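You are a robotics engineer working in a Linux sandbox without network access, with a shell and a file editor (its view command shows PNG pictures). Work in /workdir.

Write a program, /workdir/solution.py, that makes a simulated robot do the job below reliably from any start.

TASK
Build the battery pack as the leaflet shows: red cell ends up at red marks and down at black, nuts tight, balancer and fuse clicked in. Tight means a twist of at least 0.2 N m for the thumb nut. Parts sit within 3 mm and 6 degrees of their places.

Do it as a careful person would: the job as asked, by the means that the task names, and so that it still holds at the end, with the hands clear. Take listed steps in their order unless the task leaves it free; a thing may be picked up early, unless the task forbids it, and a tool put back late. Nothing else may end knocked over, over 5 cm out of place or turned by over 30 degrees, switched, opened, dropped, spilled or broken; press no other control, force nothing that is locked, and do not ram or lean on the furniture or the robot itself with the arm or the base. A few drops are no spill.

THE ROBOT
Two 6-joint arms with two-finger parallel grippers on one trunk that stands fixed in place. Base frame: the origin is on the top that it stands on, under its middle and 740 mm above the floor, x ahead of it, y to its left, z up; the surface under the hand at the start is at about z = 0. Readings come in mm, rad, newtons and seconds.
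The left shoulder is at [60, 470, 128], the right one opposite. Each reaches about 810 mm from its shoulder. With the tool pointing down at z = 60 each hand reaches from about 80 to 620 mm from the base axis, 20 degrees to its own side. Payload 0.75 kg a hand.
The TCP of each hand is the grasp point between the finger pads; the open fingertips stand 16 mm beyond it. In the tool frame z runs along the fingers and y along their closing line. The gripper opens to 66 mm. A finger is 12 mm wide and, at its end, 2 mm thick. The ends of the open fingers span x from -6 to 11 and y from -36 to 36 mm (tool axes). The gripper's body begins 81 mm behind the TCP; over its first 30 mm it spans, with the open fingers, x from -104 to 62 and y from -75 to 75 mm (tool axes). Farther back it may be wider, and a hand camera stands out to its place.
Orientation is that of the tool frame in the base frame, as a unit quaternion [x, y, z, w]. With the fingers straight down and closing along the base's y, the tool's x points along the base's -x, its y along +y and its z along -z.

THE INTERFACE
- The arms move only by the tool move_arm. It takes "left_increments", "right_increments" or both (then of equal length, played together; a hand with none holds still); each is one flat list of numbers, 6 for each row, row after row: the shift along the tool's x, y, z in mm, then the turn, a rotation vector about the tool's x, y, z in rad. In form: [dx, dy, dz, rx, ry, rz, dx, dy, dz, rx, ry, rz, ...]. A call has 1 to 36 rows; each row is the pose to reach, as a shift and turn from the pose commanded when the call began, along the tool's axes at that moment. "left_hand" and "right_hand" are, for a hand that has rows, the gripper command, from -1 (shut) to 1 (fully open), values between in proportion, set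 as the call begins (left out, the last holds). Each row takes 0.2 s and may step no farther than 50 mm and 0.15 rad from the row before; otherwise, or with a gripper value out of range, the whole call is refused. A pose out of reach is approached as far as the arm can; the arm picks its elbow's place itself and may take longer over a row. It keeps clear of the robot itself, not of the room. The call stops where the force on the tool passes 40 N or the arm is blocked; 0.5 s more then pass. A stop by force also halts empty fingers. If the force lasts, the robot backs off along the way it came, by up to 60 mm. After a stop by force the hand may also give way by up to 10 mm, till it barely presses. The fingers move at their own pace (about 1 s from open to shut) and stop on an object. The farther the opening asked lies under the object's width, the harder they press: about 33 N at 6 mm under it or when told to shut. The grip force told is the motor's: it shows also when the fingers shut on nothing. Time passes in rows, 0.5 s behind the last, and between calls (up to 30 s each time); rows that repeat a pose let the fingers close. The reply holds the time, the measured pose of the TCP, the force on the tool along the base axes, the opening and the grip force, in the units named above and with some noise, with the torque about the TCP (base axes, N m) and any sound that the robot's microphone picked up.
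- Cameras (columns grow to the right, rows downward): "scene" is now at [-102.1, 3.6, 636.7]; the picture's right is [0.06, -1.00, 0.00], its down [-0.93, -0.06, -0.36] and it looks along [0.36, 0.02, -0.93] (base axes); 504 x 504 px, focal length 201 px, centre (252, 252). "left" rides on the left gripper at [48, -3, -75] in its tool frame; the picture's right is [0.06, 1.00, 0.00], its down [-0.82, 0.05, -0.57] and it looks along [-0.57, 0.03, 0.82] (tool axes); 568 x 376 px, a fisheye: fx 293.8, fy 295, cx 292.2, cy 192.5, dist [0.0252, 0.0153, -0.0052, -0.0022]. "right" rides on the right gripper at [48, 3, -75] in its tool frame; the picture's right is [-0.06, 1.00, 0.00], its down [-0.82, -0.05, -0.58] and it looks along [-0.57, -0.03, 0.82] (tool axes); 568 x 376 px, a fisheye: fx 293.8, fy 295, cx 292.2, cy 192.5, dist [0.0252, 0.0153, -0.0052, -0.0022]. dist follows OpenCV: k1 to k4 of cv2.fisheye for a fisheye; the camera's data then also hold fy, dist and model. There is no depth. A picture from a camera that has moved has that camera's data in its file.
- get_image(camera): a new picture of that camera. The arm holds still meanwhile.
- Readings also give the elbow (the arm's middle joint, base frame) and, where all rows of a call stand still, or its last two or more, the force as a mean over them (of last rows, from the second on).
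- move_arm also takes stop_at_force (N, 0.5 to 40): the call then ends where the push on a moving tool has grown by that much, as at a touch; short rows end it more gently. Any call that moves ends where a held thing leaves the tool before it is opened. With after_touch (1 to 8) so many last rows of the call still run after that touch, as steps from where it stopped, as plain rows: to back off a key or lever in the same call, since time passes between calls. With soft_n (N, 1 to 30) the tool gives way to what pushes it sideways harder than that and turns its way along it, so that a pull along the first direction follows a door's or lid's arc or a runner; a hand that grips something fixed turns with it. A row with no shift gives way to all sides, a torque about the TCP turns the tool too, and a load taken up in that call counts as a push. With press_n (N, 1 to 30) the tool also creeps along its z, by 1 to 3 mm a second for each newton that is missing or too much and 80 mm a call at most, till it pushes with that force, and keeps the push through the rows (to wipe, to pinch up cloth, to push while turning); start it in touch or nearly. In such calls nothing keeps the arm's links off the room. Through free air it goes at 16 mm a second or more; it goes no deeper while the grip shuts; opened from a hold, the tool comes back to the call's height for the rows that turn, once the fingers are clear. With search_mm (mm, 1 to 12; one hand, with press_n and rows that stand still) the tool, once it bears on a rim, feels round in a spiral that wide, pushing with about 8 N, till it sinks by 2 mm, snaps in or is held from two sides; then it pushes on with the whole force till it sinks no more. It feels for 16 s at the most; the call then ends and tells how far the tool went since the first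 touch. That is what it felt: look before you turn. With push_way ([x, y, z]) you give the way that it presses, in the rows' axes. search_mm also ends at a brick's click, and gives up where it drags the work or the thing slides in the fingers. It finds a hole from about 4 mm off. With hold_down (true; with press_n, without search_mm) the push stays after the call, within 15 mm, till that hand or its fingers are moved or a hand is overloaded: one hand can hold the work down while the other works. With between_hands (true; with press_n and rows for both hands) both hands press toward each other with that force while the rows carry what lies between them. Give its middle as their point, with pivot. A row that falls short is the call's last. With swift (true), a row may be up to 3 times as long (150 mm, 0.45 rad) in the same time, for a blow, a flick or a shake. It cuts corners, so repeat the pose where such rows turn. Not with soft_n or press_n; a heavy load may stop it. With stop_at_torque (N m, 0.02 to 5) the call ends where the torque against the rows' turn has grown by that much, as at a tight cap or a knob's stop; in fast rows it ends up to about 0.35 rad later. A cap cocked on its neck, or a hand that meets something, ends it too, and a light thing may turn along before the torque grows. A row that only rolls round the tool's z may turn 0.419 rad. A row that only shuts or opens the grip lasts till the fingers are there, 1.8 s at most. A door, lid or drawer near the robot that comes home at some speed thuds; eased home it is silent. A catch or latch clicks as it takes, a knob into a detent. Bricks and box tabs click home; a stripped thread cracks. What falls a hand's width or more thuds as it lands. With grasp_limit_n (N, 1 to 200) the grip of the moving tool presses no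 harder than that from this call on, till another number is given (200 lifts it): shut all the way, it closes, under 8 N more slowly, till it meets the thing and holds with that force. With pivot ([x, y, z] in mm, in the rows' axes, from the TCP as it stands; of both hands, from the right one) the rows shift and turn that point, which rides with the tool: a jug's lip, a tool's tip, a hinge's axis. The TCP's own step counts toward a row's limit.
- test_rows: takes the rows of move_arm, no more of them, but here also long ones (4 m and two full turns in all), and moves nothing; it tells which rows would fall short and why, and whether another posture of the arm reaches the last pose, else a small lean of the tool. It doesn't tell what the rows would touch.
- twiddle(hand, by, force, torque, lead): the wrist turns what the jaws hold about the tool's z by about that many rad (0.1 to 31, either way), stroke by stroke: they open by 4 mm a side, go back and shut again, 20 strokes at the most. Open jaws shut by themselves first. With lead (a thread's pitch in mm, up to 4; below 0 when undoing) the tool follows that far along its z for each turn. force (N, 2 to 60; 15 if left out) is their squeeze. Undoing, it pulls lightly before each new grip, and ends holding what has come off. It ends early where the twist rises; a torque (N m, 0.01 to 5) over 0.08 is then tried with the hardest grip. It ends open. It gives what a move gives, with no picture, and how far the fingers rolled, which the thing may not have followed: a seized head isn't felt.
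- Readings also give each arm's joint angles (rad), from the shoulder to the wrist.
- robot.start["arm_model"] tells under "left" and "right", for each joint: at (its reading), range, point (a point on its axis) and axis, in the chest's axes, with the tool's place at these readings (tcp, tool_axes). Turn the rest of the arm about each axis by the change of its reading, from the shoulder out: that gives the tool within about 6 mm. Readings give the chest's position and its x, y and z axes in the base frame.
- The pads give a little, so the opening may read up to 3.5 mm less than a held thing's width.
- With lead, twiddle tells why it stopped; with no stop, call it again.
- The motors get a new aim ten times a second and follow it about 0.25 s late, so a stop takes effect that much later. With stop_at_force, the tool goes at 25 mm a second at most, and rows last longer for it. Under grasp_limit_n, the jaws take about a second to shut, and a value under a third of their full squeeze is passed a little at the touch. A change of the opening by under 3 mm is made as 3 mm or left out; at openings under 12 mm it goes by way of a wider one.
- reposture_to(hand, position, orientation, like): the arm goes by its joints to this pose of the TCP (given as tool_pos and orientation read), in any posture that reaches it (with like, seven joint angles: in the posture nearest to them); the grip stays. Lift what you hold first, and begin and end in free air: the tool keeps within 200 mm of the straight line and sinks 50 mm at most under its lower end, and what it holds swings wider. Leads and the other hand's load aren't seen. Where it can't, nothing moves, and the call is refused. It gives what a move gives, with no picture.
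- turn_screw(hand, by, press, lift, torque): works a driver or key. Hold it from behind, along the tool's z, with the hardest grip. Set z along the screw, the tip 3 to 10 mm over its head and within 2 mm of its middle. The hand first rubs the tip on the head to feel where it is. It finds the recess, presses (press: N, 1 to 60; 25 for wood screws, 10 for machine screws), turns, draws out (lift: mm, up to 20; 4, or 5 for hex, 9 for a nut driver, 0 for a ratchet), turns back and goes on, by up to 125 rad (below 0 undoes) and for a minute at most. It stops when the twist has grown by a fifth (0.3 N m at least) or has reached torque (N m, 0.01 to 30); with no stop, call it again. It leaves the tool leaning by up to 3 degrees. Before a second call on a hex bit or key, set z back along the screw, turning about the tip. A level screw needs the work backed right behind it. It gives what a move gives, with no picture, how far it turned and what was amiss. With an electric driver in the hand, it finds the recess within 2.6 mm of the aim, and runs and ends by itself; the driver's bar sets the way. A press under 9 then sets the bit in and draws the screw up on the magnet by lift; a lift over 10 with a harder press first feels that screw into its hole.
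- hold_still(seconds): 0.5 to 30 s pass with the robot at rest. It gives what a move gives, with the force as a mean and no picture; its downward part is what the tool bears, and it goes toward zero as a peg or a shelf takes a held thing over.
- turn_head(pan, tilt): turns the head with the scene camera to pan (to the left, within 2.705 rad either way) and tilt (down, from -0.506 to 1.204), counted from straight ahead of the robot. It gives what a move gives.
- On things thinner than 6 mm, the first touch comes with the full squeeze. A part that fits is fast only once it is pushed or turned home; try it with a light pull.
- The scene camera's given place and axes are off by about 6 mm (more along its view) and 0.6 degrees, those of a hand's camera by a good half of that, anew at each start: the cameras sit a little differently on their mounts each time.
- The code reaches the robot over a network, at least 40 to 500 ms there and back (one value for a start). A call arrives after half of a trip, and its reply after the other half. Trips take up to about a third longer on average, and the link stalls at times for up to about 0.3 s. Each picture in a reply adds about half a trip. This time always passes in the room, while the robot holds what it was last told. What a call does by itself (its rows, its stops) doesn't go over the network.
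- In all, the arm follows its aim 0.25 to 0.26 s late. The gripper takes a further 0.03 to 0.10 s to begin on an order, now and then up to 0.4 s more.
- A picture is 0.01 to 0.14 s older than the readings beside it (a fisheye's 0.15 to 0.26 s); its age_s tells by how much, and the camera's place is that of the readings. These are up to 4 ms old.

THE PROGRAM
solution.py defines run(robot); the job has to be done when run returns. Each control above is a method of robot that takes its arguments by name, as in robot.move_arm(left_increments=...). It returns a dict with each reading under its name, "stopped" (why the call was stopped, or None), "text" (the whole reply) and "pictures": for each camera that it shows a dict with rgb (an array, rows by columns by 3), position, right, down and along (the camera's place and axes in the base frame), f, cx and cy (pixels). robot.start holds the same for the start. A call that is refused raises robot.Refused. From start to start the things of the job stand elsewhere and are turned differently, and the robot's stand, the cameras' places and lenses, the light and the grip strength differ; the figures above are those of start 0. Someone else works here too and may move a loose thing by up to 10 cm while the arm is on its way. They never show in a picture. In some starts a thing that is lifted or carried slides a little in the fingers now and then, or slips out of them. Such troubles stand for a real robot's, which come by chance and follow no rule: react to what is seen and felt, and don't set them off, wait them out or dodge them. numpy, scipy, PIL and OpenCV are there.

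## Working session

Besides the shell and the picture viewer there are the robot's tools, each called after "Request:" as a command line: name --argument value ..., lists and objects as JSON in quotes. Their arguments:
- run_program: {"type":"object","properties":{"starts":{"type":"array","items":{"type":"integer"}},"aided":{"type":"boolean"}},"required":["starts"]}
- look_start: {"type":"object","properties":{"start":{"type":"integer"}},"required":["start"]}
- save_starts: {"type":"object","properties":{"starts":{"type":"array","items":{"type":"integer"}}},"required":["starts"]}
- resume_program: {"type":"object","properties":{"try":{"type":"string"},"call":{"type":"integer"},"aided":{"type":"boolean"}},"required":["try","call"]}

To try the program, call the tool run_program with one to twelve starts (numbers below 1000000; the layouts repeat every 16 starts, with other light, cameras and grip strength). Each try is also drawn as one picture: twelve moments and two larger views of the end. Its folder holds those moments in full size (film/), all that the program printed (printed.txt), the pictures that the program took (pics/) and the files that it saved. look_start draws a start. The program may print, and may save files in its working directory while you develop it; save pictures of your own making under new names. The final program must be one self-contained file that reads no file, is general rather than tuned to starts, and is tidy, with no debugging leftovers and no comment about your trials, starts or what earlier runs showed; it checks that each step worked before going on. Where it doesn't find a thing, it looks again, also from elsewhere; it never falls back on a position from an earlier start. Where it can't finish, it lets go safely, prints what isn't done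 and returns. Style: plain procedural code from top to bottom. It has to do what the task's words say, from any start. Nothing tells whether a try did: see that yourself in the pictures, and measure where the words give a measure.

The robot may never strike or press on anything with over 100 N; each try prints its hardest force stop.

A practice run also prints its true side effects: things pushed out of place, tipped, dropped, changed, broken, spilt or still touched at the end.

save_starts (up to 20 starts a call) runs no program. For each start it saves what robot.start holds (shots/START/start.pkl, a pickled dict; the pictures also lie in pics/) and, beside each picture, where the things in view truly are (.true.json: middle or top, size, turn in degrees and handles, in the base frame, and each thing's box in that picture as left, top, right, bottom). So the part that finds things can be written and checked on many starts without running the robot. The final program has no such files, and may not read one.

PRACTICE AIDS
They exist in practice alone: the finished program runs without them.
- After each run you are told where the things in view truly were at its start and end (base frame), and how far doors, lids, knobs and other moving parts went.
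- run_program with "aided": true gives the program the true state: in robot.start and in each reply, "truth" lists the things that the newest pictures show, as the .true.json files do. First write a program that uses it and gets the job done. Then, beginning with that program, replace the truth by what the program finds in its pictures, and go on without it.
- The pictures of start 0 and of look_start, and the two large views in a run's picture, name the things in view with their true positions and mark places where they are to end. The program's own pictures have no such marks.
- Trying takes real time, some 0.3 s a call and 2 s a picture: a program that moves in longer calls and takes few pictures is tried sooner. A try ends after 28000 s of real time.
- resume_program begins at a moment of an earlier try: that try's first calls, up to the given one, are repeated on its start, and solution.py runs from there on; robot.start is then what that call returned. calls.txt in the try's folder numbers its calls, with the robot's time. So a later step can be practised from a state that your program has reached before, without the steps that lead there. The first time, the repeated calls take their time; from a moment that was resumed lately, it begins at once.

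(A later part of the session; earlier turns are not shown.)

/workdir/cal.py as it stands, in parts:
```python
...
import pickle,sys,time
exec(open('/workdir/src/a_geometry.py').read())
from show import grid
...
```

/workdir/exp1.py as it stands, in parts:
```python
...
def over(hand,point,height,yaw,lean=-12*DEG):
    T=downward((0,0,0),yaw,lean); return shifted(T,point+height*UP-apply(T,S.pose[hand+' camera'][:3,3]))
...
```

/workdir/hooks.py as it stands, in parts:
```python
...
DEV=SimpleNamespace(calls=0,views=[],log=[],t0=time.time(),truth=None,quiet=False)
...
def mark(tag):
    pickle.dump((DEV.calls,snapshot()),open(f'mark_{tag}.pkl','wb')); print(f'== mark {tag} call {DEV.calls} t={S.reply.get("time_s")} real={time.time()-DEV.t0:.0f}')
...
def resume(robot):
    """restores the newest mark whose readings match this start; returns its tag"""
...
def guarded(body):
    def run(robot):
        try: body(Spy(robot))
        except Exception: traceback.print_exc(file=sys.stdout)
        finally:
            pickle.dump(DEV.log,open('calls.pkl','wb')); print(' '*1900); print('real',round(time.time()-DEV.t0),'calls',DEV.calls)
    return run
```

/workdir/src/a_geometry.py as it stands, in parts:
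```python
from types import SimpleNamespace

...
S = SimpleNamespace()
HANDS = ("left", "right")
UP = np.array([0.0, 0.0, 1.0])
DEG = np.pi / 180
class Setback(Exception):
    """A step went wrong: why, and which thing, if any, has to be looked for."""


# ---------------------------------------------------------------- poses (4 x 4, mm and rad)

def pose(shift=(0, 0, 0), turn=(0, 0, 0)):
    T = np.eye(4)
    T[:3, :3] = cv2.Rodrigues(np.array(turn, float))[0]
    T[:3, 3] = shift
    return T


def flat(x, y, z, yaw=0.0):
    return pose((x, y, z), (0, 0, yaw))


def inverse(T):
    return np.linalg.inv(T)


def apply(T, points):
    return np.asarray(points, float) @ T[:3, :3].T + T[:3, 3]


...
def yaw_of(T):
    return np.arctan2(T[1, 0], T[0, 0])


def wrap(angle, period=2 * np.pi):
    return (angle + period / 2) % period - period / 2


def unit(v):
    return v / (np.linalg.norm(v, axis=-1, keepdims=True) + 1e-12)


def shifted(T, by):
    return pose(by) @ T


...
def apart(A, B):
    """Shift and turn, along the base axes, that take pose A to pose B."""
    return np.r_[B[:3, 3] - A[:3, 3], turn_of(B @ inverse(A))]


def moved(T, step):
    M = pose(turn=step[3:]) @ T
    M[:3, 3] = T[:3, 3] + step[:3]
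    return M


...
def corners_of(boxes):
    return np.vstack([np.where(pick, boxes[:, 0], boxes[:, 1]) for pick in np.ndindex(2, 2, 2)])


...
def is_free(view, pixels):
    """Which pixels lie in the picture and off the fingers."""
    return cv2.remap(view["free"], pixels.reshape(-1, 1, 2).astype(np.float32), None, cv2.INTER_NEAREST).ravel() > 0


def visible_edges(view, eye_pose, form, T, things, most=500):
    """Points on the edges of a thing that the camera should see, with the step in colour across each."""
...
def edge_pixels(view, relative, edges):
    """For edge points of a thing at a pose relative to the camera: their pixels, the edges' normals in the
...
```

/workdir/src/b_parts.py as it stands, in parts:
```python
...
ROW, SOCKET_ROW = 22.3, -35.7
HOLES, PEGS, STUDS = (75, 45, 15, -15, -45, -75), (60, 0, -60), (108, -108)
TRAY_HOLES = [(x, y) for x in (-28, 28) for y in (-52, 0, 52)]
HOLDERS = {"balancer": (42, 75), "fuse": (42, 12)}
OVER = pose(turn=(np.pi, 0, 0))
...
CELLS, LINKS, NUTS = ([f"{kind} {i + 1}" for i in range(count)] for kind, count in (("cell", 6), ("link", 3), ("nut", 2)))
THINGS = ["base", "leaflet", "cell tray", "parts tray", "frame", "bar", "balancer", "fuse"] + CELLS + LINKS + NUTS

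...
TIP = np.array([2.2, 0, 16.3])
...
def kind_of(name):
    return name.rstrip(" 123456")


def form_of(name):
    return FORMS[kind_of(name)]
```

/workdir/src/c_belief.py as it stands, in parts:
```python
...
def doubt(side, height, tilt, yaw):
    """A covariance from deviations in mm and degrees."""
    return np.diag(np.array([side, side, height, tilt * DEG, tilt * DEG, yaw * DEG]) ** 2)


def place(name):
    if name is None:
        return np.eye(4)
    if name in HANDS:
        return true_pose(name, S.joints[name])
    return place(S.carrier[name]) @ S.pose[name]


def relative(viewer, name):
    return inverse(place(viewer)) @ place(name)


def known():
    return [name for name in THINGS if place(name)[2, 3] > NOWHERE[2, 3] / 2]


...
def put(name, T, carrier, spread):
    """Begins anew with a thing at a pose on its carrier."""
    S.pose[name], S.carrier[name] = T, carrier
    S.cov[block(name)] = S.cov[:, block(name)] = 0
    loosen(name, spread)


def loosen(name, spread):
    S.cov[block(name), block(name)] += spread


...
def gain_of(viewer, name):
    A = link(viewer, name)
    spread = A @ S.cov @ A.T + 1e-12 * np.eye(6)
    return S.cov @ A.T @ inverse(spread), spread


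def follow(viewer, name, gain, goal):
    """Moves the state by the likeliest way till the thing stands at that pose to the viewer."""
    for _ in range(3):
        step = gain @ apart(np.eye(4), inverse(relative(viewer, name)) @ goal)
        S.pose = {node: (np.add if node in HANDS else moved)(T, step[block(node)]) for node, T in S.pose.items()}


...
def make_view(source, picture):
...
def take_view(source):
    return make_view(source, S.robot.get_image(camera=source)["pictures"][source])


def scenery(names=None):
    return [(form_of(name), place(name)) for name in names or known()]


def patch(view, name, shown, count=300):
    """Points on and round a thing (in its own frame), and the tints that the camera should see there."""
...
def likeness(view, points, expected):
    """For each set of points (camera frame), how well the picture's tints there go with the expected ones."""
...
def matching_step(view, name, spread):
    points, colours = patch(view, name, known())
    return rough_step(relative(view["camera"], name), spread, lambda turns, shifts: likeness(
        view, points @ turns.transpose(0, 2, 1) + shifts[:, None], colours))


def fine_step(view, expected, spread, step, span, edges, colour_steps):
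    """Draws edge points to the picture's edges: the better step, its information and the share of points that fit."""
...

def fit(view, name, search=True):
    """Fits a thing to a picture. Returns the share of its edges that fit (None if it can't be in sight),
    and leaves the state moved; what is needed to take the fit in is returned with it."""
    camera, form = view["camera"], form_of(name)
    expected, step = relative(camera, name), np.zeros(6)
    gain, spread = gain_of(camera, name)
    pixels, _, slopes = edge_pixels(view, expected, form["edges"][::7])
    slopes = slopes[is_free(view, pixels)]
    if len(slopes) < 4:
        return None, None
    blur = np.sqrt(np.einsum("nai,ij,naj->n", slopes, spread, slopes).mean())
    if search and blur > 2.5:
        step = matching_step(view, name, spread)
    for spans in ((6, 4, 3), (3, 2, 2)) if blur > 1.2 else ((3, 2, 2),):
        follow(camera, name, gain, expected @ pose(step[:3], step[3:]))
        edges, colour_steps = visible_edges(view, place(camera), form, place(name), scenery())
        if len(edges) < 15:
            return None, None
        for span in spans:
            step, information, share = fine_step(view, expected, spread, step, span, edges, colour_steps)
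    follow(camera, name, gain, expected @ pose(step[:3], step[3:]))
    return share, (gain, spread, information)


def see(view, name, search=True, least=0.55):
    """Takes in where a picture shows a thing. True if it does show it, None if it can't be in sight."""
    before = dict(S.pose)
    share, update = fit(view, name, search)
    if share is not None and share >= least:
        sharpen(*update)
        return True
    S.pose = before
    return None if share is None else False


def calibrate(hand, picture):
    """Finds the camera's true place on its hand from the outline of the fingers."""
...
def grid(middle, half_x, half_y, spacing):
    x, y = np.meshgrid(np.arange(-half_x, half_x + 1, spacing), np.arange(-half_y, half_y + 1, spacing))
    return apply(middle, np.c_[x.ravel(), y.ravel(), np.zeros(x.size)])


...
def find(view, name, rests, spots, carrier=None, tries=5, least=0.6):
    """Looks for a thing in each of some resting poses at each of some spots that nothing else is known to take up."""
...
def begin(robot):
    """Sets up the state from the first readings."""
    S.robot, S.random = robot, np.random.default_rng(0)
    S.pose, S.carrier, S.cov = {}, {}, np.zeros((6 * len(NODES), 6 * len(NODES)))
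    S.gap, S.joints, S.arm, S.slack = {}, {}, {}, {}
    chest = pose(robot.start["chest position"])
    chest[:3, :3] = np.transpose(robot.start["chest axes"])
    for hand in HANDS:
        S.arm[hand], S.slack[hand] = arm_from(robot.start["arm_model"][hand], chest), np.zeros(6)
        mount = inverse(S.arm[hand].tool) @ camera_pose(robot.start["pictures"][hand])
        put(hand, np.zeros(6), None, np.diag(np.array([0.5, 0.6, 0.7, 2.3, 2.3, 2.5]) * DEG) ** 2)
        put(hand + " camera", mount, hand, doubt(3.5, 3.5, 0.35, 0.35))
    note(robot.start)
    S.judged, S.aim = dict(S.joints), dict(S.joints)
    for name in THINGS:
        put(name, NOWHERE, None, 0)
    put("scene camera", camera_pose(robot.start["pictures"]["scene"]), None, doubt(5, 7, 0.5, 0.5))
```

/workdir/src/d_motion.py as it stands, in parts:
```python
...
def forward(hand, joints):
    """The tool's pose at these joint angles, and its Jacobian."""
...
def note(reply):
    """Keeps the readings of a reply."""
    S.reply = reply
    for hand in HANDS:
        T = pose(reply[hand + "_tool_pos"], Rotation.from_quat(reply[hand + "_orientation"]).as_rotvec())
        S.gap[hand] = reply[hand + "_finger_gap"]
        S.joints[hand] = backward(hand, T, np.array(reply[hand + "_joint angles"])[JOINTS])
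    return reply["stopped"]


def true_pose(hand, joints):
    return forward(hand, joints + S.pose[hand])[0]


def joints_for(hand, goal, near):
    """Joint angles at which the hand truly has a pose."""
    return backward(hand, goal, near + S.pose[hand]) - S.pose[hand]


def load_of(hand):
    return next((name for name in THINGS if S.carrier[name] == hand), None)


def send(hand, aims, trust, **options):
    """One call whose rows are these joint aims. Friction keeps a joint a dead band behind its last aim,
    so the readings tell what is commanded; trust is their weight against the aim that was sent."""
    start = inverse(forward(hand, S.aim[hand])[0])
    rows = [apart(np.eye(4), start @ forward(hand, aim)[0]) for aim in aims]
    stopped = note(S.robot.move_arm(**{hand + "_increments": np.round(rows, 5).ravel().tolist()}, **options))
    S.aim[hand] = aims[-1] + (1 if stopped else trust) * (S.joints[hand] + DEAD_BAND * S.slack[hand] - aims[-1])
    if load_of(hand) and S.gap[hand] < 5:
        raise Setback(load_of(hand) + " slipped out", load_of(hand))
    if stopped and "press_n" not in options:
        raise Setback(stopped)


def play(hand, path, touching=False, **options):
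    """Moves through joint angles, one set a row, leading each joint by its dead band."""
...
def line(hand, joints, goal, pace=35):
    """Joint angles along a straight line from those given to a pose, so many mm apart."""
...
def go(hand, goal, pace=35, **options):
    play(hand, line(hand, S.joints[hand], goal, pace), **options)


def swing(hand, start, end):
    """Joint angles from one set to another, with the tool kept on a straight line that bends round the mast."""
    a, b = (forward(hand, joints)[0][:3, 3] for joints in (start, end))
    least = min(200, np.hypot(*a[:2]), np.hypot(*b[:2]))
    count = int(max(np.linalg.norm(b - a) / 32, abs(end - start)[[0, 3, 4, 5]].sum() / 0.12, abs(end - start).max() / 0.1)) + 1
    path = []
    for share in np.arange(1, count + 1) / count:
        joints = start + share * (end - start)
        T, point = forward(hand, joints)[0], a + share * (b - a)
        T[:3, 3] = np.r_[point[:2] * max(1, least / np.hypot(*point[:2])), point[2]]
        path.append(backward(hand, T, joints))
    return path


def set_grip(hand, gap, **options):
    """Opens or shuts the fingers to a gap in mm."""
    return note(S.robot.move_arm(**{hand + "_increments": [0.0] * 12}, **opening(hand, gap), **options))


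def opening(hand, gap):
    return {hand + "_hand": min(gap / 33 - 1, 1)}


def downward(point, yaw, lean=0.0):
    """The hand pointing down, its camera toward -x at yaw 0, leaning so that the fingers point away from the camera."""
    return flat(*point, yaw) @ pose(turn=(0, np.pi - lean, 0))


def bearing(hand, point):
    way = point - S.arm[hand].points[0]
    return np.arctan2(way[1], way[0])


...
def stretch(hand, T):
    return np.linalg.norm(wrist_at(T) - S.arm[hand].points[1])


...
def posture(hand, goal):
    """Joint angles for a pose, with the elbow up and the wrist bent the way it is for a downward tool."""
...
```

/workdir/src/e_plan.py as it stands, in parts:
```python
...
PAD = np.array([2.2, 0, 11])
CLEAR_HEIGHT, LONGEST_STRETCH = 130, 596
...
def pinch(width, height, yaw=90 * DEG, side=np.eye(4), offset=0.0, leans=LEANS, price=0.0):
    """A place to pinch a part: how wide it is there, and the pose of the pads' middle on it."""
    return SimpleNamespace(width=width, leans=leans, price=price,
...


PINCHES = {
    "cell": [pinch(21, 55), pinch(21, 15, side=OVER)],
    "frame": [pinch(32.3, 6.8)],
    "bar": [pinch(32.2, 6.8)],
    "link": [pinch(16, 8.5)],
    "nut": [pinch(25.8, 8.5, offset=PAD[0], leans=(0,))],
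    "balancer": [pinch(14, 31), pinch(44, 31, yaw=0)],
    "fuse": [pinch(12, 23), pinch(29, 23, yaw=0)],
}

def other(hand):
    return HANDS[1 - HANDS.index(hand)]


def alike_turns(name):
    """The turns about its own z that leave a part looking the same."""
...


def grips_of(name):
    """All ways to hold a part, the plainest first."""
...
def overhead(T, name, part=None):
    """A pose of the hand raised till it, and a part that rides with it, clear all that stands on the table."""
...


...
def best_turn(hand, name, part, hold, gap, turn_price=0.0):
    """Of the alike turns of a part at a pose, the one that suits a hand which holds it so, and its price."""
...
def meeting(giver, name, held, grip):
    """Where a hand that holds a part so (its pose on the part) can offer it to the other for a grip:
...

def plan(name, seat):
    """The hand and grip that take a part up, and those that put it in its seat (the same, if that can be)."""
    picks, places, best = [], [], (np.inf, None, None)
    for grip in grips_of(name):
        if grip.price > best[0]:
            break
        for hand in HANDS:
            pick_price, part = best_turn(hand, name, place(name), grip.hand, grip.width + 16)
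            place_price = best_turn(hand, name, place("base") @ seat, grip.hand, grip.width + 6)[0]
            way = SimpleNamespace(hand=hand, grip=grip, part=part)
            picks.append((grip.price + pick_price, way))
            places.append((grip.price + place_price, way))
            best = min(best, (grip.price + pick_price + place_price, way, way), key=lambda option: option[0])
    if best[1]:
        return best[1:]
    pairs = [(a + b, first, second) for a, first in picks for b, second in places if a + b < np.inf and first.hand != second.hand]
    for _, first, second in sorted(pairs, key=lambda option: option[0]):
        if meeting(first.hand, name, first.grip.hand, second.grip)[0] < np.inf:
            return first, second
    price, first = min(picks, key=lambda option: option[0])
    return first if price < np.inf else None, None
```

```bash
cd /workdir; grep -vE "offsets \[.*\]$|^\['time" runs/020_start1/printed.txt | sed -E 's/TRUE //g; s/\.0([],])/\1/g; s/  +/ /g' | cut -c1-330; grep -E "^offsets" runs/020_start1/printed.txt;  grep -E "^\['time" runs/020_start1/printed.txt | sed -n 3p
```

```text
resumed /workdir/runs/017_start1/mark_10.pkl
--- balancer left 14 2.0
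 [283] move r r22 t=604.6 p=[237.5, -375.4, 200.9] F=[4.2, 3, 2.6] gap=39.8 
 [284] move l r23 {'left_hand': -0.09090909090909094} t=610.3 p=[222.7, -134.5, 101] F=[0.5, -1.9, 3.8] gap=30.1 
 <285> parts tray: 0.99 step [ 0.8 3.5 -2.5 0.8 -1. -0. ] (0.3s)
 <285> balancer: 0.65 step [-0.2 0.7 -0.9 -0.1 -0.3 0.7] (0.1s)
 [286] move l r4 t=613.1 p=[223.7, -128, 66.4] F=[4.1, -18.7, -1] gap=30.1 
 <287> parts tray: 0.69 step [ 0.9 -0.6 0.1 0. 0.2 0.2] (0.3s)
 <287> balancer: 0.55 step [-0.1 0.1 -0.7 0.2 0.3 -0. ] (0.0s)
 [288] move l r2 t=615.5 p=[220.1, -130.8, 70.6] F=[1.5, -3.3, -4.3] gap=30.1 
 [289] move l r5 t=617.5 p=[219.9, -131.7, 56.9] F=[1.1, -2.8, 3.9] gap=30.1 
grip miss [ 0.8 0.7 -4.5 0.5 0.3 -0.1]
 [290] move l r2 {'left_hand': -1.0} t=619.2 p=[219, -131.9, 56.4] F=[0.8, -2.9, 3.5] gap=13.1 
 [291] move l r5 t=621.3 p=[218.5, -130.9, 77.5] F=[1, -2.8, -5.7] gap=13.0 
True
 pack base [225, 102, 58] [0, 116] -113.0 0; balancer module [221, -134, 51] [31, 71] -72.0 2; fuse [242, -194, 26] [10, 41] -72.0 0;
 [292] move l r30 t=628.4 p=[210.7, 174.8, 101.4] F=[0.9, 0, 4] gap=13.0 
 <293> base: 0.73 step [ 4.4 -2.8 3. -0.5 0. 0.1] (0.6s)
 <293> balancer: 0.68 step [-0.4 -6.3 -0.7 -2.9 0.6 0.1] (0.3s)
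 [294] move l r4 t=631.9 p=[213.5, 173.7, 76.6] F=[0, 3.2, 2.1] gap=13.0 
 <295> base: 0.83 step [-0.1 0.2 -0.3 0. -0. -0. ] (0.3s)
 <295> balancer: 0.72 step [-0. -0.2 0. -0.5 0. -0. ] (0.1s)
 [296] move l r2 t=634.4 p=[216.5, 171.2, 80] F=[7.2, -6.2, -1.2] gap=13.0 
line up 1.69 [ 1.4 0. -4.6 -2. 0.5 -2.6]
 [297] move l r2 t=635.8 p=[214.9, 171.6, 76.1] F=[-1, 2, 1.2] gap=13.0 
line up 1.52 [ 2.8 0. -2.3 2. 0.6 -3.8]
 [298] move l r2 t=637.1 p=[214.6, 172.1, 77.9] F=[3.9, -6.5, -1.3] gap=13.0 
line up 1.35 [ 3.5 0. 1.1 0.4 -0.9 -3.3]
 [299] move l r2 t=638.5 p=[215.1, 172.3, 79.8] F=[4.1, -7.3, -1.2] gap=13.0 
line up 0.93 [ 1.7 0. 3.7 2.1 -3.7 -3.1]
 [300] move l r2 t=639.8 p=[215.6, 173.5, 76.1] F=[-5.2, 5, -0.7] gap=13.0 
line up 0.95 [-1.3 0. 3.7 0.6 -2.5 -0.4]
 [301] move l r2 t=641.2 p=[215.7, 172.8, 79.2] F=[-0.5, -0.4, -5.6] gap=13.0 
line up 0.43 [-3.1 0. -2.4 3.5 7.7 -5.2]
 [302] move l r4 t=643.0 p=[215.2, 173.2, 72.9] F=[-4.5, 4.1, -0.2] gap=13.0 
entered [-0. -0.2 0.1] [-4.5, 4.1, -0.2]
 [303] move l r4 t=644.8 p=[214.4, 170.1, 65.3] F=[-0.7, 1, 9.8] gap=13.1 
 <304> base: 0.85 step [ 0.3 0.2 0.3 0. -0.2 0. ] (0.2s)
 <304> balancer: 0.68 step [-0.4 2.2 1.1 2.6 0.4 0.2] (0.4s)
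 pack base [225, 102, 58] [0, 116] -113.0 0; balancer module [213, 166, 40] [19, 61] -114.0 5; fuse [242, -194, 26] [10, 41] -72.0 0;
 [305] move l r15 {'press_n': 3, 'push_way': [0.3694, -0.0084, 0.9292]} t=650.1 p=[214.1, 170, 64] F=[-0.5, -0.7, 5] gap=13.1 
 <306> base: 0.83 step [-0.2 0. -0.2 0. 0. 0. ] (0.2s)
 <306> balancer: 0.72 step [ 0. 0.5 0.3 0.7 -0. 0.1] (0.5s)
 pack base [225, 102, 58] [0, 116] -113.0 0; balancer module [213, 166, 40] [18, 61] -114.0 5; fuse [242, -194, 26] [10, 41] -72.0 0;
 [307] move l r15 {'press_n': 8, 'push_way': [0.3694, -0.0086, 0.9292]} t=655.5 p=[214, 169.9, 63.2] F=[-1.1, 1.4, 9.6] gap=13.0 
 <308> base: 0.87 step [ 0.1 -0.1 0. -0. -0. -0. ] (0.2s)
 <308> balancer: 0.84 step [ 0. 1.9 1. 2.6 -0.1 0.1] (0.4s)
 pack base [225, 102, 58] [0, 116] -113.0 0; balancer module [213, 165, 39] [17, 60] -114.0 5; fuse [242, -194, 26] [10, 41] -72.0 0;
 [309] move l r15 {'press_n': 15, 'push_way': [0.3716, -0.0094, 0.9284]} t=660.8 p=[213.8, 169.7, 62] F=[-2.2, 4.8, 16.6] gap=13.1 
 <310> base: 0.85 step [-0. -0.2 -0. -0. 0. -0. ] (0.2s)
 <310> balancer: 0.83 step [-0.1 0.2 0.1 0.3 0.1 0.1] (0.3s)
 pack base [225, 102, 58] [0, 116] -113.0 0; balancer module [213, 165, 38] [16, 59] -114.0 5; fuse [242, -194, 26] [10, 41] -72.0 0;
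 [311] move l r15 {'press_n': 25, 'push_way': [0.3733, -0.0132, 0.9276]} t=665.9 p=[214.6, 171.1, 56.8] F=[-4.8, 11.7, 30.8] gap=13.1 heard: snap
 <312> base: 0.84 step [ 0.3 0.2 0. 0. -0.1 -0. ] (0.2s)
 <312> balancer: 0.82 step [-0.4 -1.7 1.5 -3.8 0.5 -0.2] (0.3s)
 pack base [225, 102, 58] [0, 116] -113.0 0; balancer module [213, 166, 34] [14, 53] -114.0 1; fuse [242, -194, 26] [10, 41] -72.0 0;
 [313] move l r2 {'left_hand': -0.33333333333333337} t=669.5 p=[214.4, 171, 56.7] F=[1, -1.9, -0.2] gap=22.1 
 [314] move l r5 t=671.6 p=[215.3, 172.4, 85.2] F=[0.3, 0.2, -6.6] gap=22.1 
 <315> base: 0.84 step [-0.6 -0. -0.3 0. 0.1 -0.1] (0.4s)
 <315> balancer: 0.79 step [-0.3 -0. 0.4 1.6 0.9 0. ] (0.3s)
seated [-0.3 -0. 0.3 1.6 0.9 0. ]
 pack base [225, 102, 58] [0, 116] -113.0 0; balancer module [213, 166, 34] [14, 53] -114.0 0; fuse [242, -194, 26] [10, 41] -72.0 0;
--- fuse right 12 0.0
 [316] move l r31 t=680.5 p=[228.6, 386.3, 200.5] F=[1, -1.1, -4] gap=22.1 
 [317] move r r25 {'right_hand': -0.1515151515151515} t=686.7 p=[241.5, -188.4, 101] F=[0.7, 0.6, 3.5] gap=27.7 
 <318> parts tray: 0.93 step [-5.5 -0.3 -1. 0.4 0.9 -0.4] (0.4s)
 <318> fuse: 0.82 step [-0.3 0.4 1.1 1.1 -1.1 0.1] (0.1s)
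 [319] move r r4 t=689.6 p=[238.3, -190, 61] F=[0, 0, 3.7] gap=27.7 
 <320> parts tray: 0.82 step [ 0.2 -0.6 -0. 0. 0.2 -0.1] (0.1s)
 <320> fuse: 0.83 step [-0.1 0.3 -0.8 -0.2 0.1 -0.1] (0.0s)
 [321] move r r2 t=691.9 p=[237.9, -190.5, 62.9] F=[3.1, 6.5, -2.6] gap=27.7 
 [322] move r r5 t=693.9 p=[238.5, -189.6, 42.6] F=[1.1, 0.2, 3.9] gap=27.7 
grip miss [ 0.1 -1. 0.1 -0.1 -0. -0.2]
 [323] move r r2 {'right_hand': -1.0} t=695.7 p=[237.5, -191, 40.9] F=[0.1, -1.1, 3.5] gap=11.0 
 [324] move r r5 t=697.6 p=[236.6, -189.2, 68.1] F=[0.8, 0, -5.5] gap=11.0 
True
 pack base [225, 102, 58] [0, 116] -113.0 0; balancer module [213, 166, 34] [14, 53] -114.0 0; fuse [242, -193, 53] [37, 69] -71.0 4;
 [325] move r r26 t=704.0 p=[163.9, 69.4, 78.2] F=[2.3, 6.6, 2.3] gap=11.0 
 <326> base: 0.88 step [ 3.1 2.1 -1.6 0.1 -0. 0.2] (0.6s)
 <326> fuse: 0.61 step [-0.1 -0.2 -0.5 -0.6 -0.1 -0. ] (0.4s)
 [327] move r r3 t=707.4 p=[170.9, 69.3, 63.7] F=[4.8, 17.6, -0.6] gap=11.0 
 <328> base: 0.86 step [-0.2 -0.1 0.1 0. 0.1 -0. ] (0.4s)
 <328> fuse: 0.64 step [ 0.1 0.1 -0.6 -0.1 -0.2 0.1] (0.1s)
 [329] move r r2 t=710.0 p=[168.6, 69.5, 62.5] F=[3.7, 14.6, -1] gap=11.0 
line up 0.86 [ 0.4 0. -3.3 -3.5 6.3 -2.7]
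 [330] move r r2 t=711.4 p=[168.5, 69.5, 62.7] F=[3, 13.3, -1.4] gap=11.0 
line up 0.82 [ 0.5 0. -3.5 -3.5 6.8 -2.5]
 [331] move r r2 t=712.9 p=[168.4, 69.7, 62.9] F=[2.4, 12.8, -1] gap=11.0 
line up 0.59 [ 0.3 0. -3. -2. 5.5 -3.1]
 [332] move r r4 t=714.6 p=[167.3, 67.5, 56.3] F=[-1.7, -12, -0.3] gap=11.0 
entered [ 0.1 -2.1 -0.4] [-1.7, -12, -0.3]
 [333] move r r4 t=716.4 p=[168.3, 69.9, 50.5] F=[1.8, 3.4, 6.5] gap=11.0 
 <334> base: 0.83 step [ 0.3 -0.1 -0.1 -0. 0. -0. ] (0.2s)
 <334> fuse: 0.66 step [ 0.2 -0.1 0.2 -0. -0.4 0.2] (0.4s)
 pack base [225, 102, 58] [0, 116] -113.0 0; balancer module [213, 166, 34] [14, 53] -113.0 0; fuse [170, 66, 38] [22, 53] -113.0 0;
 [335] move r r15 {'press_n': 3, 'push_way': [0.0138, -0.0044, 0.9999]} t=721.8 p=[168.3, 69.9, 50.1] F=[1, 0.7, 5.9] gap=11.0 
 <336> base: 0.82 step [-0. -0. -0.1 0. 0. 0. ] (0.2s)
 <336> fuse: 0.62 step [ 0.1 0. -0.1 0. -0.2 -0. ] (0.4s)
 pack base [225, 102, 58] [0, 116] -113.0 0; balancer module [213, 166, 34] [14, 53] -113.0 0; fuse [170, 66, 37] [22, 53] -113.0 0;
 [337] move r r15 {'press_n': 8, 'push_way': [0.0137, -0.0044, 0.9999]} t=727.2 p=[168.5, 69.9, 47.7] F=[0.9, 0.7, 9.4] gap=11.0 
 <338> base: 0.81 step [ 0.1 0.2 0.1 0.1 -0. 0. ] (0.2s)
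 <338> fuse: 0.62 step [-0.1 -0. 0. 0.1 0.2 0. ] (0.4s)
 pack base [225, 102, 58] [0, 116] -113.0 0; balancer module [213, 166, 34] [14, 53] -113.0 0; fuse [170, 66, 35] [19, 51] -113.0 0;
 [339] move r r15 {'press_n': 15, 'push_way': [0.0171, -0.0046, 0.9998]} t=732.5 p=[168.4, 69.8, 46.3] F=[1.1, 1.3, 17.8] gap=11.0 
 <340> base: 0.80 step [-0. -0.1 -0.1 -0. 0. -0. ] (0.2s)
 <340> fuse: 0.69 step [ 0. -0.1 0.3 -0.1 -0. -0. ] (0.4s)
 pack base [225, 102, 58] [0, 116] -113.0 0; balancer module [213, 166, 34] [14, 53] -113.0 0; fuse [170, 66, 34] [18, 49] -113.0 1;
 [341] move r r15 {'press_n': 25, 'push_way': [0.0204, -0.005, 0.9998]} t=737.8 p=[169.1, 70.5, 41.4] F=[-0.7, -6.9, 26.9] gap=11.0 heard: snap
 <342> base: 0.84 step [ 0.3 0.1 -0. 0. -0. -0.1] (0.2s)
 <342> fuse: 0.67 step [ 0.1 -0.2 1.4 -0.1 -0.1 -0.1] (0.4s)
 pack base [225, 102, 58] [0, 116] -113.0 0; balancer module [213, 167, 34] [14, 53] -113.0 0; fuse [170, 66, 29] [14, 45] -113.0 1;
 [343] move r r2 {'right_hand': -0.3939393939393939} t=741.3 p=[168.9, 70.5, 41.6] F=[-0.5, -0.2, 0.1] gap=20.0 
 [344] move r r5 t=743.2 p=[167.3, 69.4, 52.4] F=[1.1, 1.9, -5.8] gap=20.0 
 <345> base: 0.84 step [-0.5 -0.2 -0.1 -0. 0.1 0.1] (0.2s)
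 <345> fuse: 0.61 step [-0.7 0.8 -0.2 0.3 0.1 1.8] (0.4s)
seated [-0.7 0.8 -0.2 0.3 0.1 1.8]
 pack base [225, 102, 58] [0, 116] -113.0 0; balancer module [213, 167, 34] [14, 53] -113.0 0; fuse [170, 66, 29] [14, 45] -113.0 0;
 
real 336 calls 345
offsets [ 0.2 -1.8  6.5]
offsets [ 0.2 -1.7  5.7]
offsets [ 0.2 -0.5  6. ]
offsets [ 0.2 -0.4  4.9]
offsets [ 0.2 -0.1  1.1]
offsets [-0.3  0.8  7.1]
offsets [-0.2  0.8  6.7]
offsets [-0.2  0.8  4.3]
offsets [-0.2  0.7  3.3]
offsets [-0.2  1.5 -0.2]
['time_s: 660.8', 'left_tool_pos: [213.8, 169.7, 62.0]', 'left_orientation: [0.82, 0.544, -0.146, 0.098]', 'left_contact_force: [-2.2, 4.8, 16.6]', 'left_mean force: [-1.74, 4.49, 16.88]', 'left_wrist_torque: [0.32, 0.23, -0.04]', 'left_finger_gap: 13.1', 'left_grasp_force: 22.1', 'left_joint angles: [0.92, -0.009, 0.0, 2.22, 0.431, 0.798, -1.335]', 'left_elbow: [94.1, 425.0, 429.0]', "left joints allow a turn about the tool's z of: [1.745, -4.363]"] ["left joints allow a turn about the tool's z of", 'chest position', 'chest axes', 'head pan, tilt', 'truth', 'pictures']
```

```bash
cd /workdir; export OMP_NUM_THREADS=1; rm -rf src_old2; cp -r src src_old2; python3 - <<'E'
p='src/c_belief.py'; s=open(p).read()
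a=s.index('def fit(view'); b=s.index('def see(view')
s=s[:a]+'''def fit(view, name, search=True):
    """Fits a thing to a picture. Returns the share of its edges that fit (None if it can't be in sight),
    and leaves the state moved; what is needed to take the fit in is returned with it."""
    camera, form = view["camera"], form_of(name)
    expected, starts = relative(camera, name), [np.zeros(6)]
    gain, spread = gain_of(camera, name)
    pixels, _, slopes = edge_pixels(view, expected, form["edges"][::7])
    slopes = slopes[is_free(view, pixels)]
    if len(slopes) < 4:
        return None, None
    blur = np.sqrt(np.einsum("nai,ij,naj->n", slopes, spread, slopes).mean())
    if search and blur > 2.5:
        starts.append(matching_step(view, name, spread))
    fits = []
    for step in starts:
        for spans in ((6, 4, 3), (3, 2, 2)) if blur > 1.2 else ((3, 2, 2),):
            follow(camera, name, gain, expected @ pose(step[:3], step[3:]))
            edges, colour_steps = visible_edges(view, place(camera), form, place(name), scenery())
            if len(edges) < 15:
                break
            for span in spans:
                step, information, share = fine_step(view, expected, spread, step, span, edges, colour_steps)
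        else:
            fits.append((share - 0.004 * step @ inverse(spread) @ step, share, step, information))
    if not fits:
        return None, None
    _, share, step, information = max(fits, key=lambda option: option[0])
    follow(camera, name, gain, expected @ pose(step[:3], step[3:]))
    return share, (gain, spread, information)


'''+s[b:]
s=s.replace('def see(view, name, search=True, least=0.55):','def see(view, name, search=True, least=0.5):')
s=s.replace('    S.gap, S.joints, S.arm, S.slack = {}, {}, {}, {}\n','    S.gap, S.joints, S.arm, S.slack = {}, {}, {}, {}\n    S.heard, S.haunts, S.built = "", {}, {}\n')
open(p,'w').write(s)

p='src/d_motion.py'; s=open(p).read()
s=s.replace('''    S.reply = reply
''','''    S.reply = reply
    S.heard += str(reply.get("heard", ""))
''')
s=s.replace('''        raise Setback(load_of(hand) + " slipped out", load_of(hand))
    if stopped and "press_n" not in options:
        raise Setback(stopped)
''','''        raise Setback(f"the {load_of(hand)} slipped out", load_of(hand))
    if stopped and "stop_at_torque" not in options:
        raise Setback(stopped)
    return stopped
''')
s=s.replace('''def swing(hand''','''def reach(hand, goal, pace=6, within=2.0):
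    """Goes to a pose, and makes up for what the soft joints leave over."""
    for _ in range(3):
        if np.linalg.norm(apart(place(hand), goal) * (1, 1, 1, 50, 50, 50)) > within:
            go(hand, goal, pace)


def roll(hand, angle, pace=0.4, **options):
    """Rolls the wrist to an angle and moves no other joint."""
    count = int(abs(angle - S.aim[hand][5]) / pace) + 1
    return send(hand, np.linspace(S.aim[hand], np.r_[S.aim[hand][:5], angle], count + 1)[1:], 0, **options)


def swing(hand''')
open(p,'w').write(s)

p='src/e_plan.py'; s=open(p).read()
s=s.replace('pinch(25.8, 8.5','pinch(25.8, 10')
s=s.replace('''    "balancer": [pinch(14, 31), pinch(44, 31, yaw=0)],
    "fuse": [pinch(12, 23), pinch(29, 23, yaw=0)],
''','''    "balancer": [pinch(14, 31), pinch(44, 31, yaw=0), pinch(14, 31, offset=9, price=2), pinch(14, 31, offset=-9, price=2),
                 pinch(14, 19, side=OVER, leans=(0,), price=4)],
    "fuse": [pinch(12, 23), pinch(29, 23, yaw=0)],
''')
a=s.index('def plan(name')
s=s[:a]+'''def cheapest(options):
    return [option[1:] for option in sorted(options, key=lambda option: option[0]) if option[0] < np.inf]


def plan(name, seat):
    """The hands and grips that hold a part in turn, from where it is to its seat; none if it can't be done."""
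    holder, goal = S.carrier[name], place("base") @ seat
    picks, places, direct = [], [], [(np.inf, None)]
    if holder in HANDS:
        held = SimpleNamespace(hand=holder, grip=SimpleNamespace(width=S.gap[holder], hand=inverse(S.pose[name])))
        picks.append((0, held))
        if best_turn(holder, name, goal, held.grip.hand, held.grip.width + 6)[0] < np.inf:
            return [held]
    for grip in grips_of(name):
        for hand in HANDS if grip.price <= min(price for price, _ in direct) else ():
            way = SimpleNamespace(hand=hand, grip=grip)
            places.append((grip.price + best_turn(hand, name, goal, grip.hand, grip.width + 6)[0], way))
            if holder not in HANDS:
                price, way.part = best_turn(hand, name, place(name), grip.hand, grip.width + 16)
                picks.append((grip.price + price, way))
                direct.append((price + places[-1][0], way))
    pairs = cheapest([(a + b, first, last) for a, first in picks for b, last in places])

    def can_pass(giver, taker):
        return giver.hand != taker.hand and meeting(giver.hand, name, giver.grip.hand, taker.grip)[0] < np.inf

    detours = ((first, way, last) for first, last in pairs[:12] for _, way in places)
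    for ways in itertools.chain(cheapest(direct), pairs, detours):
        if all(map(can_pass, ways, ways[1:])):
            return ways
    return None
'''
open(p,'w').write(s)
p='src/a_geometry.py'; s=open(p).read()
s=s.replace('from types import','import itertools\nfrom types import')
s=s.replace('''    """A step went wrong: why, and which thing, if any, has to be looked for."""
''','''    """A step went wrong: why, and which thing, if any, has to be looked for."""

    def __init__(self, why, lost=None):
        super().__init__(why)
        self.lost = lost
''')
open(p,'w').write(s)
E
cat > src/f_job.py <<'E'


# ---------------------------------------------------------------- getting about

def travel(hand, goal, **options):
    """Goes up, across and down to a pose."""
    load = load_of(hand)
    start, above = (overhead(T, load) for T in (place(hand), goal))
    end = joints_for(hand, above, posture(hand, above))
    path = line(hand, S.joints[hand], start)
    path += path[-1:] + swing(hand, path[-1], end)
    path += path[-1:] + line(hand, end, goal)
    play(hand, path, **options)


def park(hand):
    """Takes a hand out of the middle."""
    side = np.sign(S.arm[hand].points[0, 1])
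    if side * place(hand)[1, 3] < 300 or place(hand)[2, 3] < CLEAR_HEIGHT:
        travel(hand, downward((230, side * 380, 200), 0))


def view_from_above(point, height=300, yaw=0.0):
    """Takes a picture with the nearer hand from over a point, or from as near to that as it reaches."""
    hand = min(HANDS, key=lambda hand: np.linalg.norm(point - S.arm[hand].points[0]) + 200 * bool(load_of(hand)))
    T = downward((0, 0, 0), yaw, -17 * DEG)
    T = shifted(T, np.r_[point[:2], height] - apply(T, S.pose[hand + " camera"][:3, 3]))
    while stretch(hand, T) > 570 or np.hypot(*T[:2, 3]) < 170:
        T = shifted(T, 10 * unit((200, S.arm[hand].points[0, 1], T[2, 3]) - T[:3, 3]))
    if np.linalg.norm((place(other(hand)) - T)[:2, 3]) < 300:
        park(other(hand))
    travel(hand, T, **({} if load_of(hand) else opening(hand, 66)))
    return take_view(hand)


# ---------------------------------------------------------------- finding things

TABLE_SPOTS = grid(flat(160, 0, 0), 216, 480, 12)


def rests_of(name, near=0.0):
    """The poses in which a thing stands the way it was laid out, within an eighth of a turn of a yaw."""
    if name == "leaflet":
        return [flat(0, 0, 0, yaw * DEG) @ pose(turn=(0, -60 * DEG, 0)) for yaw in range(-18, 19, 6)]
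    return [flat(0, 0, 0, near + yaw * DEG) for yaw in range(-45, 46, 9)]


def see_cells(view):
    """Tells for each cell in the tray which end is up."""
    for cell, hole in zip(CELLS, TRAY_HOLES):
        ways, scores = (flat(*hole, 5), flat(*hole, 75) @ OVER), []
        for T in ways:
            put(cell, T, "cell tray", 0)
            points, colours = patch(view, cell, known())
            scores.append(likeness(view, apply(relative(view["camera"], cell), points)[None], colours)[0])
        put(cell, ways[np.argmax(scores)], "cell tray", doubt(1, 0.3, 1, 1))
    for cell in CELLS:
        see(view, cell)


def view_of(name):
    """A picture from above in which a large thing is seen."""
    for attempt in range(2):
        if attempt or name not in known():
            seek(name)
        view = view_from_above(place(name)[:3, 3], 320, wrap(yaw_of(place(name)), np.pi))
        if see(view, name, least=0.6):
            return view
    raise Setback(f"the {name} can't be made out", name)


def survey():
    """Finds all things: the large ones from the head, then the small ones from over their trays."""
    for hand in HANDS:
        if not calibrate(hand, S.robot.start["pictures"][hand]):
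            park(hand)
            calibrate(hand, S.robot.get_image(camera=hand)["pictures"][hand])
    for cell, hole in zip(CELLS, TRAY_HOLES):
        put(cell, flat(*hole, 5), "cell tray", doubt(1, 0.3, 1, 1))
    view = make_view("scene", S.robot.start["pictures"]["scene"])
    for name in ("bar", "parts tray", "base", "cell tray", "frame"):
        find(view, name, rests_of(name), TABLE_SPOTS, least=0.5)
    find(view, "leaflet", rests_of("leaflet"), grid(flat(380, 0, 0), 100, 260, 15), least=0.5)
    for name, at in HOLDERS.items():
        put(name, flat(*at, 10), "parts tray", doubt(2, 0.5, 1, 1))
    view = view_of("parts tray")
    for name in ("base", "bar", "balancer", "fuse"):
        see(view, name)
    T = place("parts tray")
    for name in LINKS + NUTS:
        find(view, name, rests_of(name, yaw_of(T))[2::3], grid(T @ pose((0, 0, 8)), 66, 102, 6), "parts tray", least=0.5)
    view = view_of("cell tray")
    for name in ("base", "frame"):
        see(view, name)
    see_cells(view)
    view_of("base")


def seek(name):
    """Looks for a thing that isn't where it was thought to be."""
    last = place(name)
    if kind_of(name) in PINCHES:
        for T, carrier in S.haunts.get(name, []):
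            put(name, T, carrier, doubt(3, 1, 3, 3))
            view = view_from_above(place(name)[:3, 3], span(name, place(name))[1] + 200)
            if carrier and not see(view, carrier):
                seek(carrier)
                view = view_of(carrier)
            if see(view, name, least=0.6):
                return
    for hand in HANDS:
        park(hand)
    rests = rests_of(name, yaw_of(last))
    if not find(take_view("scene"), name, rests, TABLE_SPOTS, least=0.5):
        raise Setback(f"the {name} isn't found", name)


# ---------------------------------------------------------------- taking and handing over

def look_at(hand, name):
    view = take_view(hand)
    if S.carrier[name] in THINGS:
        see(view, S.carrier[name])
    return see(view, name)


def settle_in_fingers(name, side, turn):
    """A held thing may have slid between the pads, or turned about them."""
    A = np.eye(6)
    A[:3, 3:] = np.cross(np.eye(3), S.pose[name][:3, 3] - PAD).T
    loosen(name, A @ np.diag(np.array([side, 0.1 * side, side, 0.15 * turn * DEG, turn * DEG, 0.15 * turn * DEG]) ** 2) @ A.T)


def shut_on(hand, name, grip):
    """Shuts the fingers; they draw the thing to their middle."""
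    set_grip(hand, 0)
    if not grip.width - 4.5 < S.gap[hand] < grip.width + 2:
        set_grip(hand, grip.width + 16)
        raise Setback(f"the fingers missed the {name}", None if S.carrier[name] in HANDS else name)
    T = relative(hand, name)
    nearest = min((inverse(turn @ grip.hand) for turn in alike_turns(name)), key=lambda M: np.linalg.norm(apart(M, T)[3:]))
    step = apart(pose(PAD), T @ inverse(nearest) @ pose(PAD)) * (1, 0, 1, 0, 1, 0)
    put(name, moved(pose(PAD), step) @ pose(-PAD) @ nearest, hand, doubt(0.4, 0.4, 0.4, 0.4))
    settle_in_fingers(name, 1, 2)


def take_up(name, way):
    hand, grip = way.hand, way.grip
    hold = inverse(place(name)) @ way.part @ grip.hand
    depth = span(name, place(name))[1] - apply(way.part @ grip.hand, TIP)[2] + 6
    S.haunts[name] = [(S.pose[name], S.carrier[name])]
    park(other(hand))
    heights = [depth + 130] * (name in LONG_PARTS) + [depth + 40, depth]
    travel(hand, shifted(place(name) @ hold, heights[0] * UP), **opening(hand, grip.width + 16))
    for height in heights[1:] + [depth]:
        if not look_at(hand, name):
            raise Setback(f"the {name} isn't where it was", name)
        go(hand, shifted(place(name) @ hold, height * UP), pace=15)
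    reach(hand, place(name) @ hold)
    S.haunts[name] = [(S.pose[name], S.carrier[name])]
    shut_on(hand, name, grip)
    go(hand, shifted(place(hand), 25 * UP), pace=8)


def hand_over(name, way):
    giver, taker = other(way.hand), way.hand
    _, offer, take = meeting(giver, name, inverse(S.pose[name]), way.grip)
    hold = inverse(offer @ S.pose[name]) @ take
    travel(giver, offer)
    settle_in_fingers(name, 2, 4)
    see(take_view(giver), name)
    travel(taker, place(name) @ hold @ pose((0, 0, -70)), **opening(taker, 60))
    try:
        for back in (30, 0, 0):
            if not see(take_view(taker), name, least=0.4) and back:
                raise Setback(f"the {name} isn't seen in the other hand")
            go(taker, place(name) @ hold @ pose((0, 0, -back)), pace=10)
        shut_on(taker, name, way.grip)
        set_grip(giver, 50)
    finally:
        empty = other(S.carrier[name])
        go(empty, place(empty) @ pose((0, 0, -70)), pace=15)
        park(empty)


def fetch(name, seat):
    """Gets a part into a hand that can put it in its seat, and returns that hand."""
    for _ in range(4):
        ways = plan(name, seat)
        if not ways:
            raise Setback(f"no grip gets the {name} to its place")
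        if S.carrier[name] not in HANDS:
            take_up(name, ways[0])
        elif len(ways) == 1:
            return ways[0].hand
        else:
            hand_over(name, ways[1])
    raise Setback(f"the {name} doesn't come to hand")


# ---------------------------------------------------------------- placing

# For each kind: the height over its seat at which it first meets the pack, and how well it is lined up before.
ENTRY = {"cell": (18, 1.2), "frame": (43.5, 0.7), "link": (10, 0.6), "bar": (16.5, 0.7), "nut": (1.5, 0.6),
         "balancer": (12, 0.6), "fuse": (12, 0.6)}


def aim(hand, name, seat, lift):
    """The hand's pose that has the held part so far over its seat."""
    return shifted(place("base") @ seat, lift * UP) @ inverse(S.pose[name])


def offsets(name, seat, T=None):
    """Where the lower corners of a part (at a pose) are, from where they belong."""
    corners = corners_of(form_of(name)["boxes"][:1])
    corners = corners[apply(seat, corners)[:, 2] < apply(seat, corners)[:, 2].mean()]
    return apply(inverse(place("base")) @ (place(name) if T is None else T), corners) - apply(seat, corners)


def line_up(hand, name, seat, lift, within):
    """Sets the joints so that the shoulder alone can lower the part to a height over its seat; the others
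    then stay where friction holds them. Returns the joint angles for that height."""
    wanted = joints_for(hand, aim(hand, name, seat, lift), S.joints[hand])
    shoulder = np.eye(6)[1]
    raised = wanted + shoulder * 6 / forward(hand, wanted)[1][2, 1]
    for attempt in range(12):
        play(hand, [raised])
        lowered = np.where(shoulder, wanted, S.joints[hand])
        miss = np.linalg.norm(offsets(name, seat, true_pose(hand, lowered) @ S.pose[name])[:, :2], axis=1).max()
        if miss < within * (1 + 0.1 * attempt):
            break
    return lowered


def lower(hand, name, seat):
    """Lines a part up and lowers it, stage by stage, into its seat or till it stays behind."""
    entry, within = ENTRY[kind_of(name)]
    height = entry - 1
    lowered = line_up(hand, name, seat, height, within)
    play(hand, list(np.linspace(S.joints[hand], lowered, 4)[1:]), touching=True)
    while height > -2 and offsets(name, seat)[:, 2].mean() < height + 6:
        height = max(height - 10, -2)
        go(hand, aim(hand, name, seat, height), pace=4, touching=True)


def push_home(hand, name, seat):
    """Pushes a module on, ever harder, till it snaps in, and eases off again."""
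    for depth in range(4, 40, 4):
        if "snap" in S.heard or S.reply[hand + "_contact_force"][2] > 31:
            break
        go(hand, aim(hand, name, seat, -depth), pace=60, touching=True)
    go(hand, place(hand), touching=True)


def look_at_work(hand, name, side=0.3, turn=0.5):
    """Sights the pack and the held part in one picture. Tells whether the pack is seen."""
    view = take_view(hand)
    seen = [see(view, part) for part in ("base", "frame", "bar") if part == "base" or part in S.built]
    settle_in_fingers(name, side, turn)
    if not see(view, name, least=0.55):
        settle_in_fingers(name, 2, 4)
        see(view, name, least=0.4)
    return any(seen)


def bring_over(hand, name, seat):
    """Brings a held part to just over its seat, by way of a pose from which it doesn't hide the pack."""
    entry = ENTRY[kind_of(name)][0]
    aside = unit(np.cross(UP, place("base")[:3, 3] - S.arm[hand].points[0])) * np.sign(S.arm[hand].points[0, 1])
    park(other(hand))
    if name in LONG_PARTS:
        travel(hand, shifted(aim(hand, name, seat, entry + 30), 45 * aside))
        look_at_work(hand, name, 2, 4)
        go(hand, aim(hand, name, seat, entry + 25), pace=15)
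    else:
        travel(hand, aim(hand, name, seat, entry + 30))
    if not look_at_work(hand, name, 2, 4):
        raise Setback("the pack isn't where it was", "base")
    go(hand, aim(hand, name, seat, entry + 6), pace=10)
    look_at_work(hand, name)


def insert(hand, name, seat):
    """Puts a held part in its seat, and goes on holding it."""
    seat = inverse(place("base")) @ best_turn(hand, name, place("base") @ seat, inverse(S.pose[name]), S.gap[hand] + 6,
                                              turn_price=len(alike_turns(name)) == 2)[1]
    bring_over(hand, name, seat)
    S.haunts[name].insert(0, (seat, "base"))
    for _ in range(4):
        S.heard = ""
        lower(hand, name, seat)
        if name in HOLDERS:
            push_home(hand, name, seat)
        look_at_work(hand, name, 1, 3)
        off = offsets(name, seat)
        if "snap" in S.heard if name in HOLDERS else off[:, 2].max() < 5 and abs(off.mean(0)[:2]).max() < 3:
            return seat
        go(hand, shifted(place(hand), (ENTRY[kind_of(name)][0] + 8 - off[:, 2].min()) * UP), pace=8)
        look_at_work(hand, name, 1, 3)
        go(hand, aim(hand, name, seat, ENTRY[kind_of(name)][0] + 6))
        look_at_work(hand, name)
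    raise Setback(f"the {name} doesn't go in")


def let_go(hand, name, seat):
    """Opens the fingers, draws them off and looks whether the part has stayed."""
    put(name, seat, "base", doubt(0.5, 1, 0.5, 0.3) if name in LONG_PARTS else doubt(0.8, 1.2, 1.5, 1.5))
    set_grip(hand, S.gap[hand] + 10)
    go(hand, shifted(place(hand), 45 * UP), pace=12)
    if not look_at(hand, name):
        raise Setback(f"the {name} isn't seen in its place", name)


# ---------------------------------------------------------------- the nuts

PITCH, STROKE, TWIST = 1.0, 2.6, 0.3
ON_STUD, ON_BAR = 115, 109


def nut_grip(nut, yaw, lift=0.0):
    return downward(apply(place(nut), (0, 0, 10 + PAD[2] + lift)), yaw)


def turn_nut(hand, nut):
    """One stroke with the gripped nut. Returns how far it turned, and whether the twist ended it."""
    before = S.joints[hand][5]
    stopped = roll(hand, STROKE, 0.2, stop_at_torque=TWIST)
    turned = S.joints[hand][5] - before
    S.pose[nut] = shifted(S.pose[nut], -turned / (2 * np.pi) * PITCH * UP)
    return turned, stopped


def grip_nut_anew(hand, nut):
    """Opens the fingers, rolls the wrist back, and grips the nut on its stud again."""
    set_grip(hand, 44)
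    roll(hand, -STROKE)
    see(take_view(hand), nut, least=0.4)
    reach(hand, nut_grip(nut, yaw_of(place(hand)) + np.pi), within=2.5)
    set_grip(hand, 0)
    if not 21 < S.gap[hand] < 28:
        set_grip(hand, 44)
        raise Setback(f"the fingers missed the {nut}", nut)


def run_down(hand, nut, seat):
    """Screws a nut that is held on its stud's tip down to just over the bar."""
    put(nut, seat, "base", doubt(0.4, 0.5, 0.3, 0.1))
    turn_nut(hand, nut)
    for _ in range(12):
        if S.pose[nut][2, 3] < ON_BAR + 1.3:
            return
        grip_nut_anew(hand, nut)
        turn_nut(hand, nut)
    raise Setback(f"the {nut} doesn't run down")
E
cat > exp8.py <<'E'
def tell(kind=('thumb nut','pack base','clamp bar')):
    for t in DEV.truth or []:
        if t.get('name') in kind and (t['foot_top_z'][0]>60 or t['name']=='pack base'): print('  TRUE',t['name'],t['centre'],t['foot_top_z'],t['yaw'],t['tilt'],end=';')
    print()
def body(robot):
    S.heard=''; resume(robot); S.haunts={}; S.built={'frame':1,'bar':1}
    put('frame',flat(ROW,0,72),'base',doubt(.5,1,.5,.3)); put('bar',flat(ROW,0,99),'base',doubt(.5,1,.5,.3))
    hands={}
    for nut,y in zip(NUTS,STUDS):
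        seat=flat(ROW,y,ON_STUD)
        if not plan(nut,seat):
            spot=flat(ROW,-60,ON_BAR); h=fetch(nut,spot); let_go(h,nut,insert(h,nut,spot)); tell()
        h=hands[nut]=fetch(nut,seat); seat=insert(h,nut,seat); tell()
        run_down(h,nut,seat); let_go(h,nut,S.pose[nut]); tell(); mark(nut[-1])
    for nut in NUTS+NUTS[:1]:
        h=hands[nut]; park(other(h)); yaw=bearing(h,place(nut)[:3,3])
        travel(h,nut_grip(nut,yaw,40),**opening(h,44)); look_at(h,nut); reach(h,nut_grip(nut,yaw,15)); look_at(h,nut); reach(h,nut_grip(nut,yaw))
        for k in range(10):
            grip_nut_anew(h,nut); tell(); t,st=turn_nut(h,nut); print('TURN',t,st,S.reply[h+'_wrist_torque'],S.pose[nut][2,3])
            if st:
                for i in range(8):
                    j=S.joints[h][5]; roll(h,S.aim[h][5]+0.025,0.013); print('TURN small',round(S.joints[h][5]-j,3),S.reply[h+'_wrist_torque'])
                take_view(h); tell()
                break
        let_go(h,nut,S.pose[nut]); tell()
run=guarded(body)
E
echo 'LONG_PARTS = ("frame", "bar")' > /tmp/x; python3 - <<'E'
p='/workdir/src/b_parts.py'; s=open(p).read()
s=s.replace('THINGS = ["base"','LONG_PARTS = ("frame", "bar")\nTHINGS = ["base"')
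open(p,'w').write(s)
E
python3 build.py hooks.py exp8.py; python3 -c "import solution"
```

```text
(no output)
```

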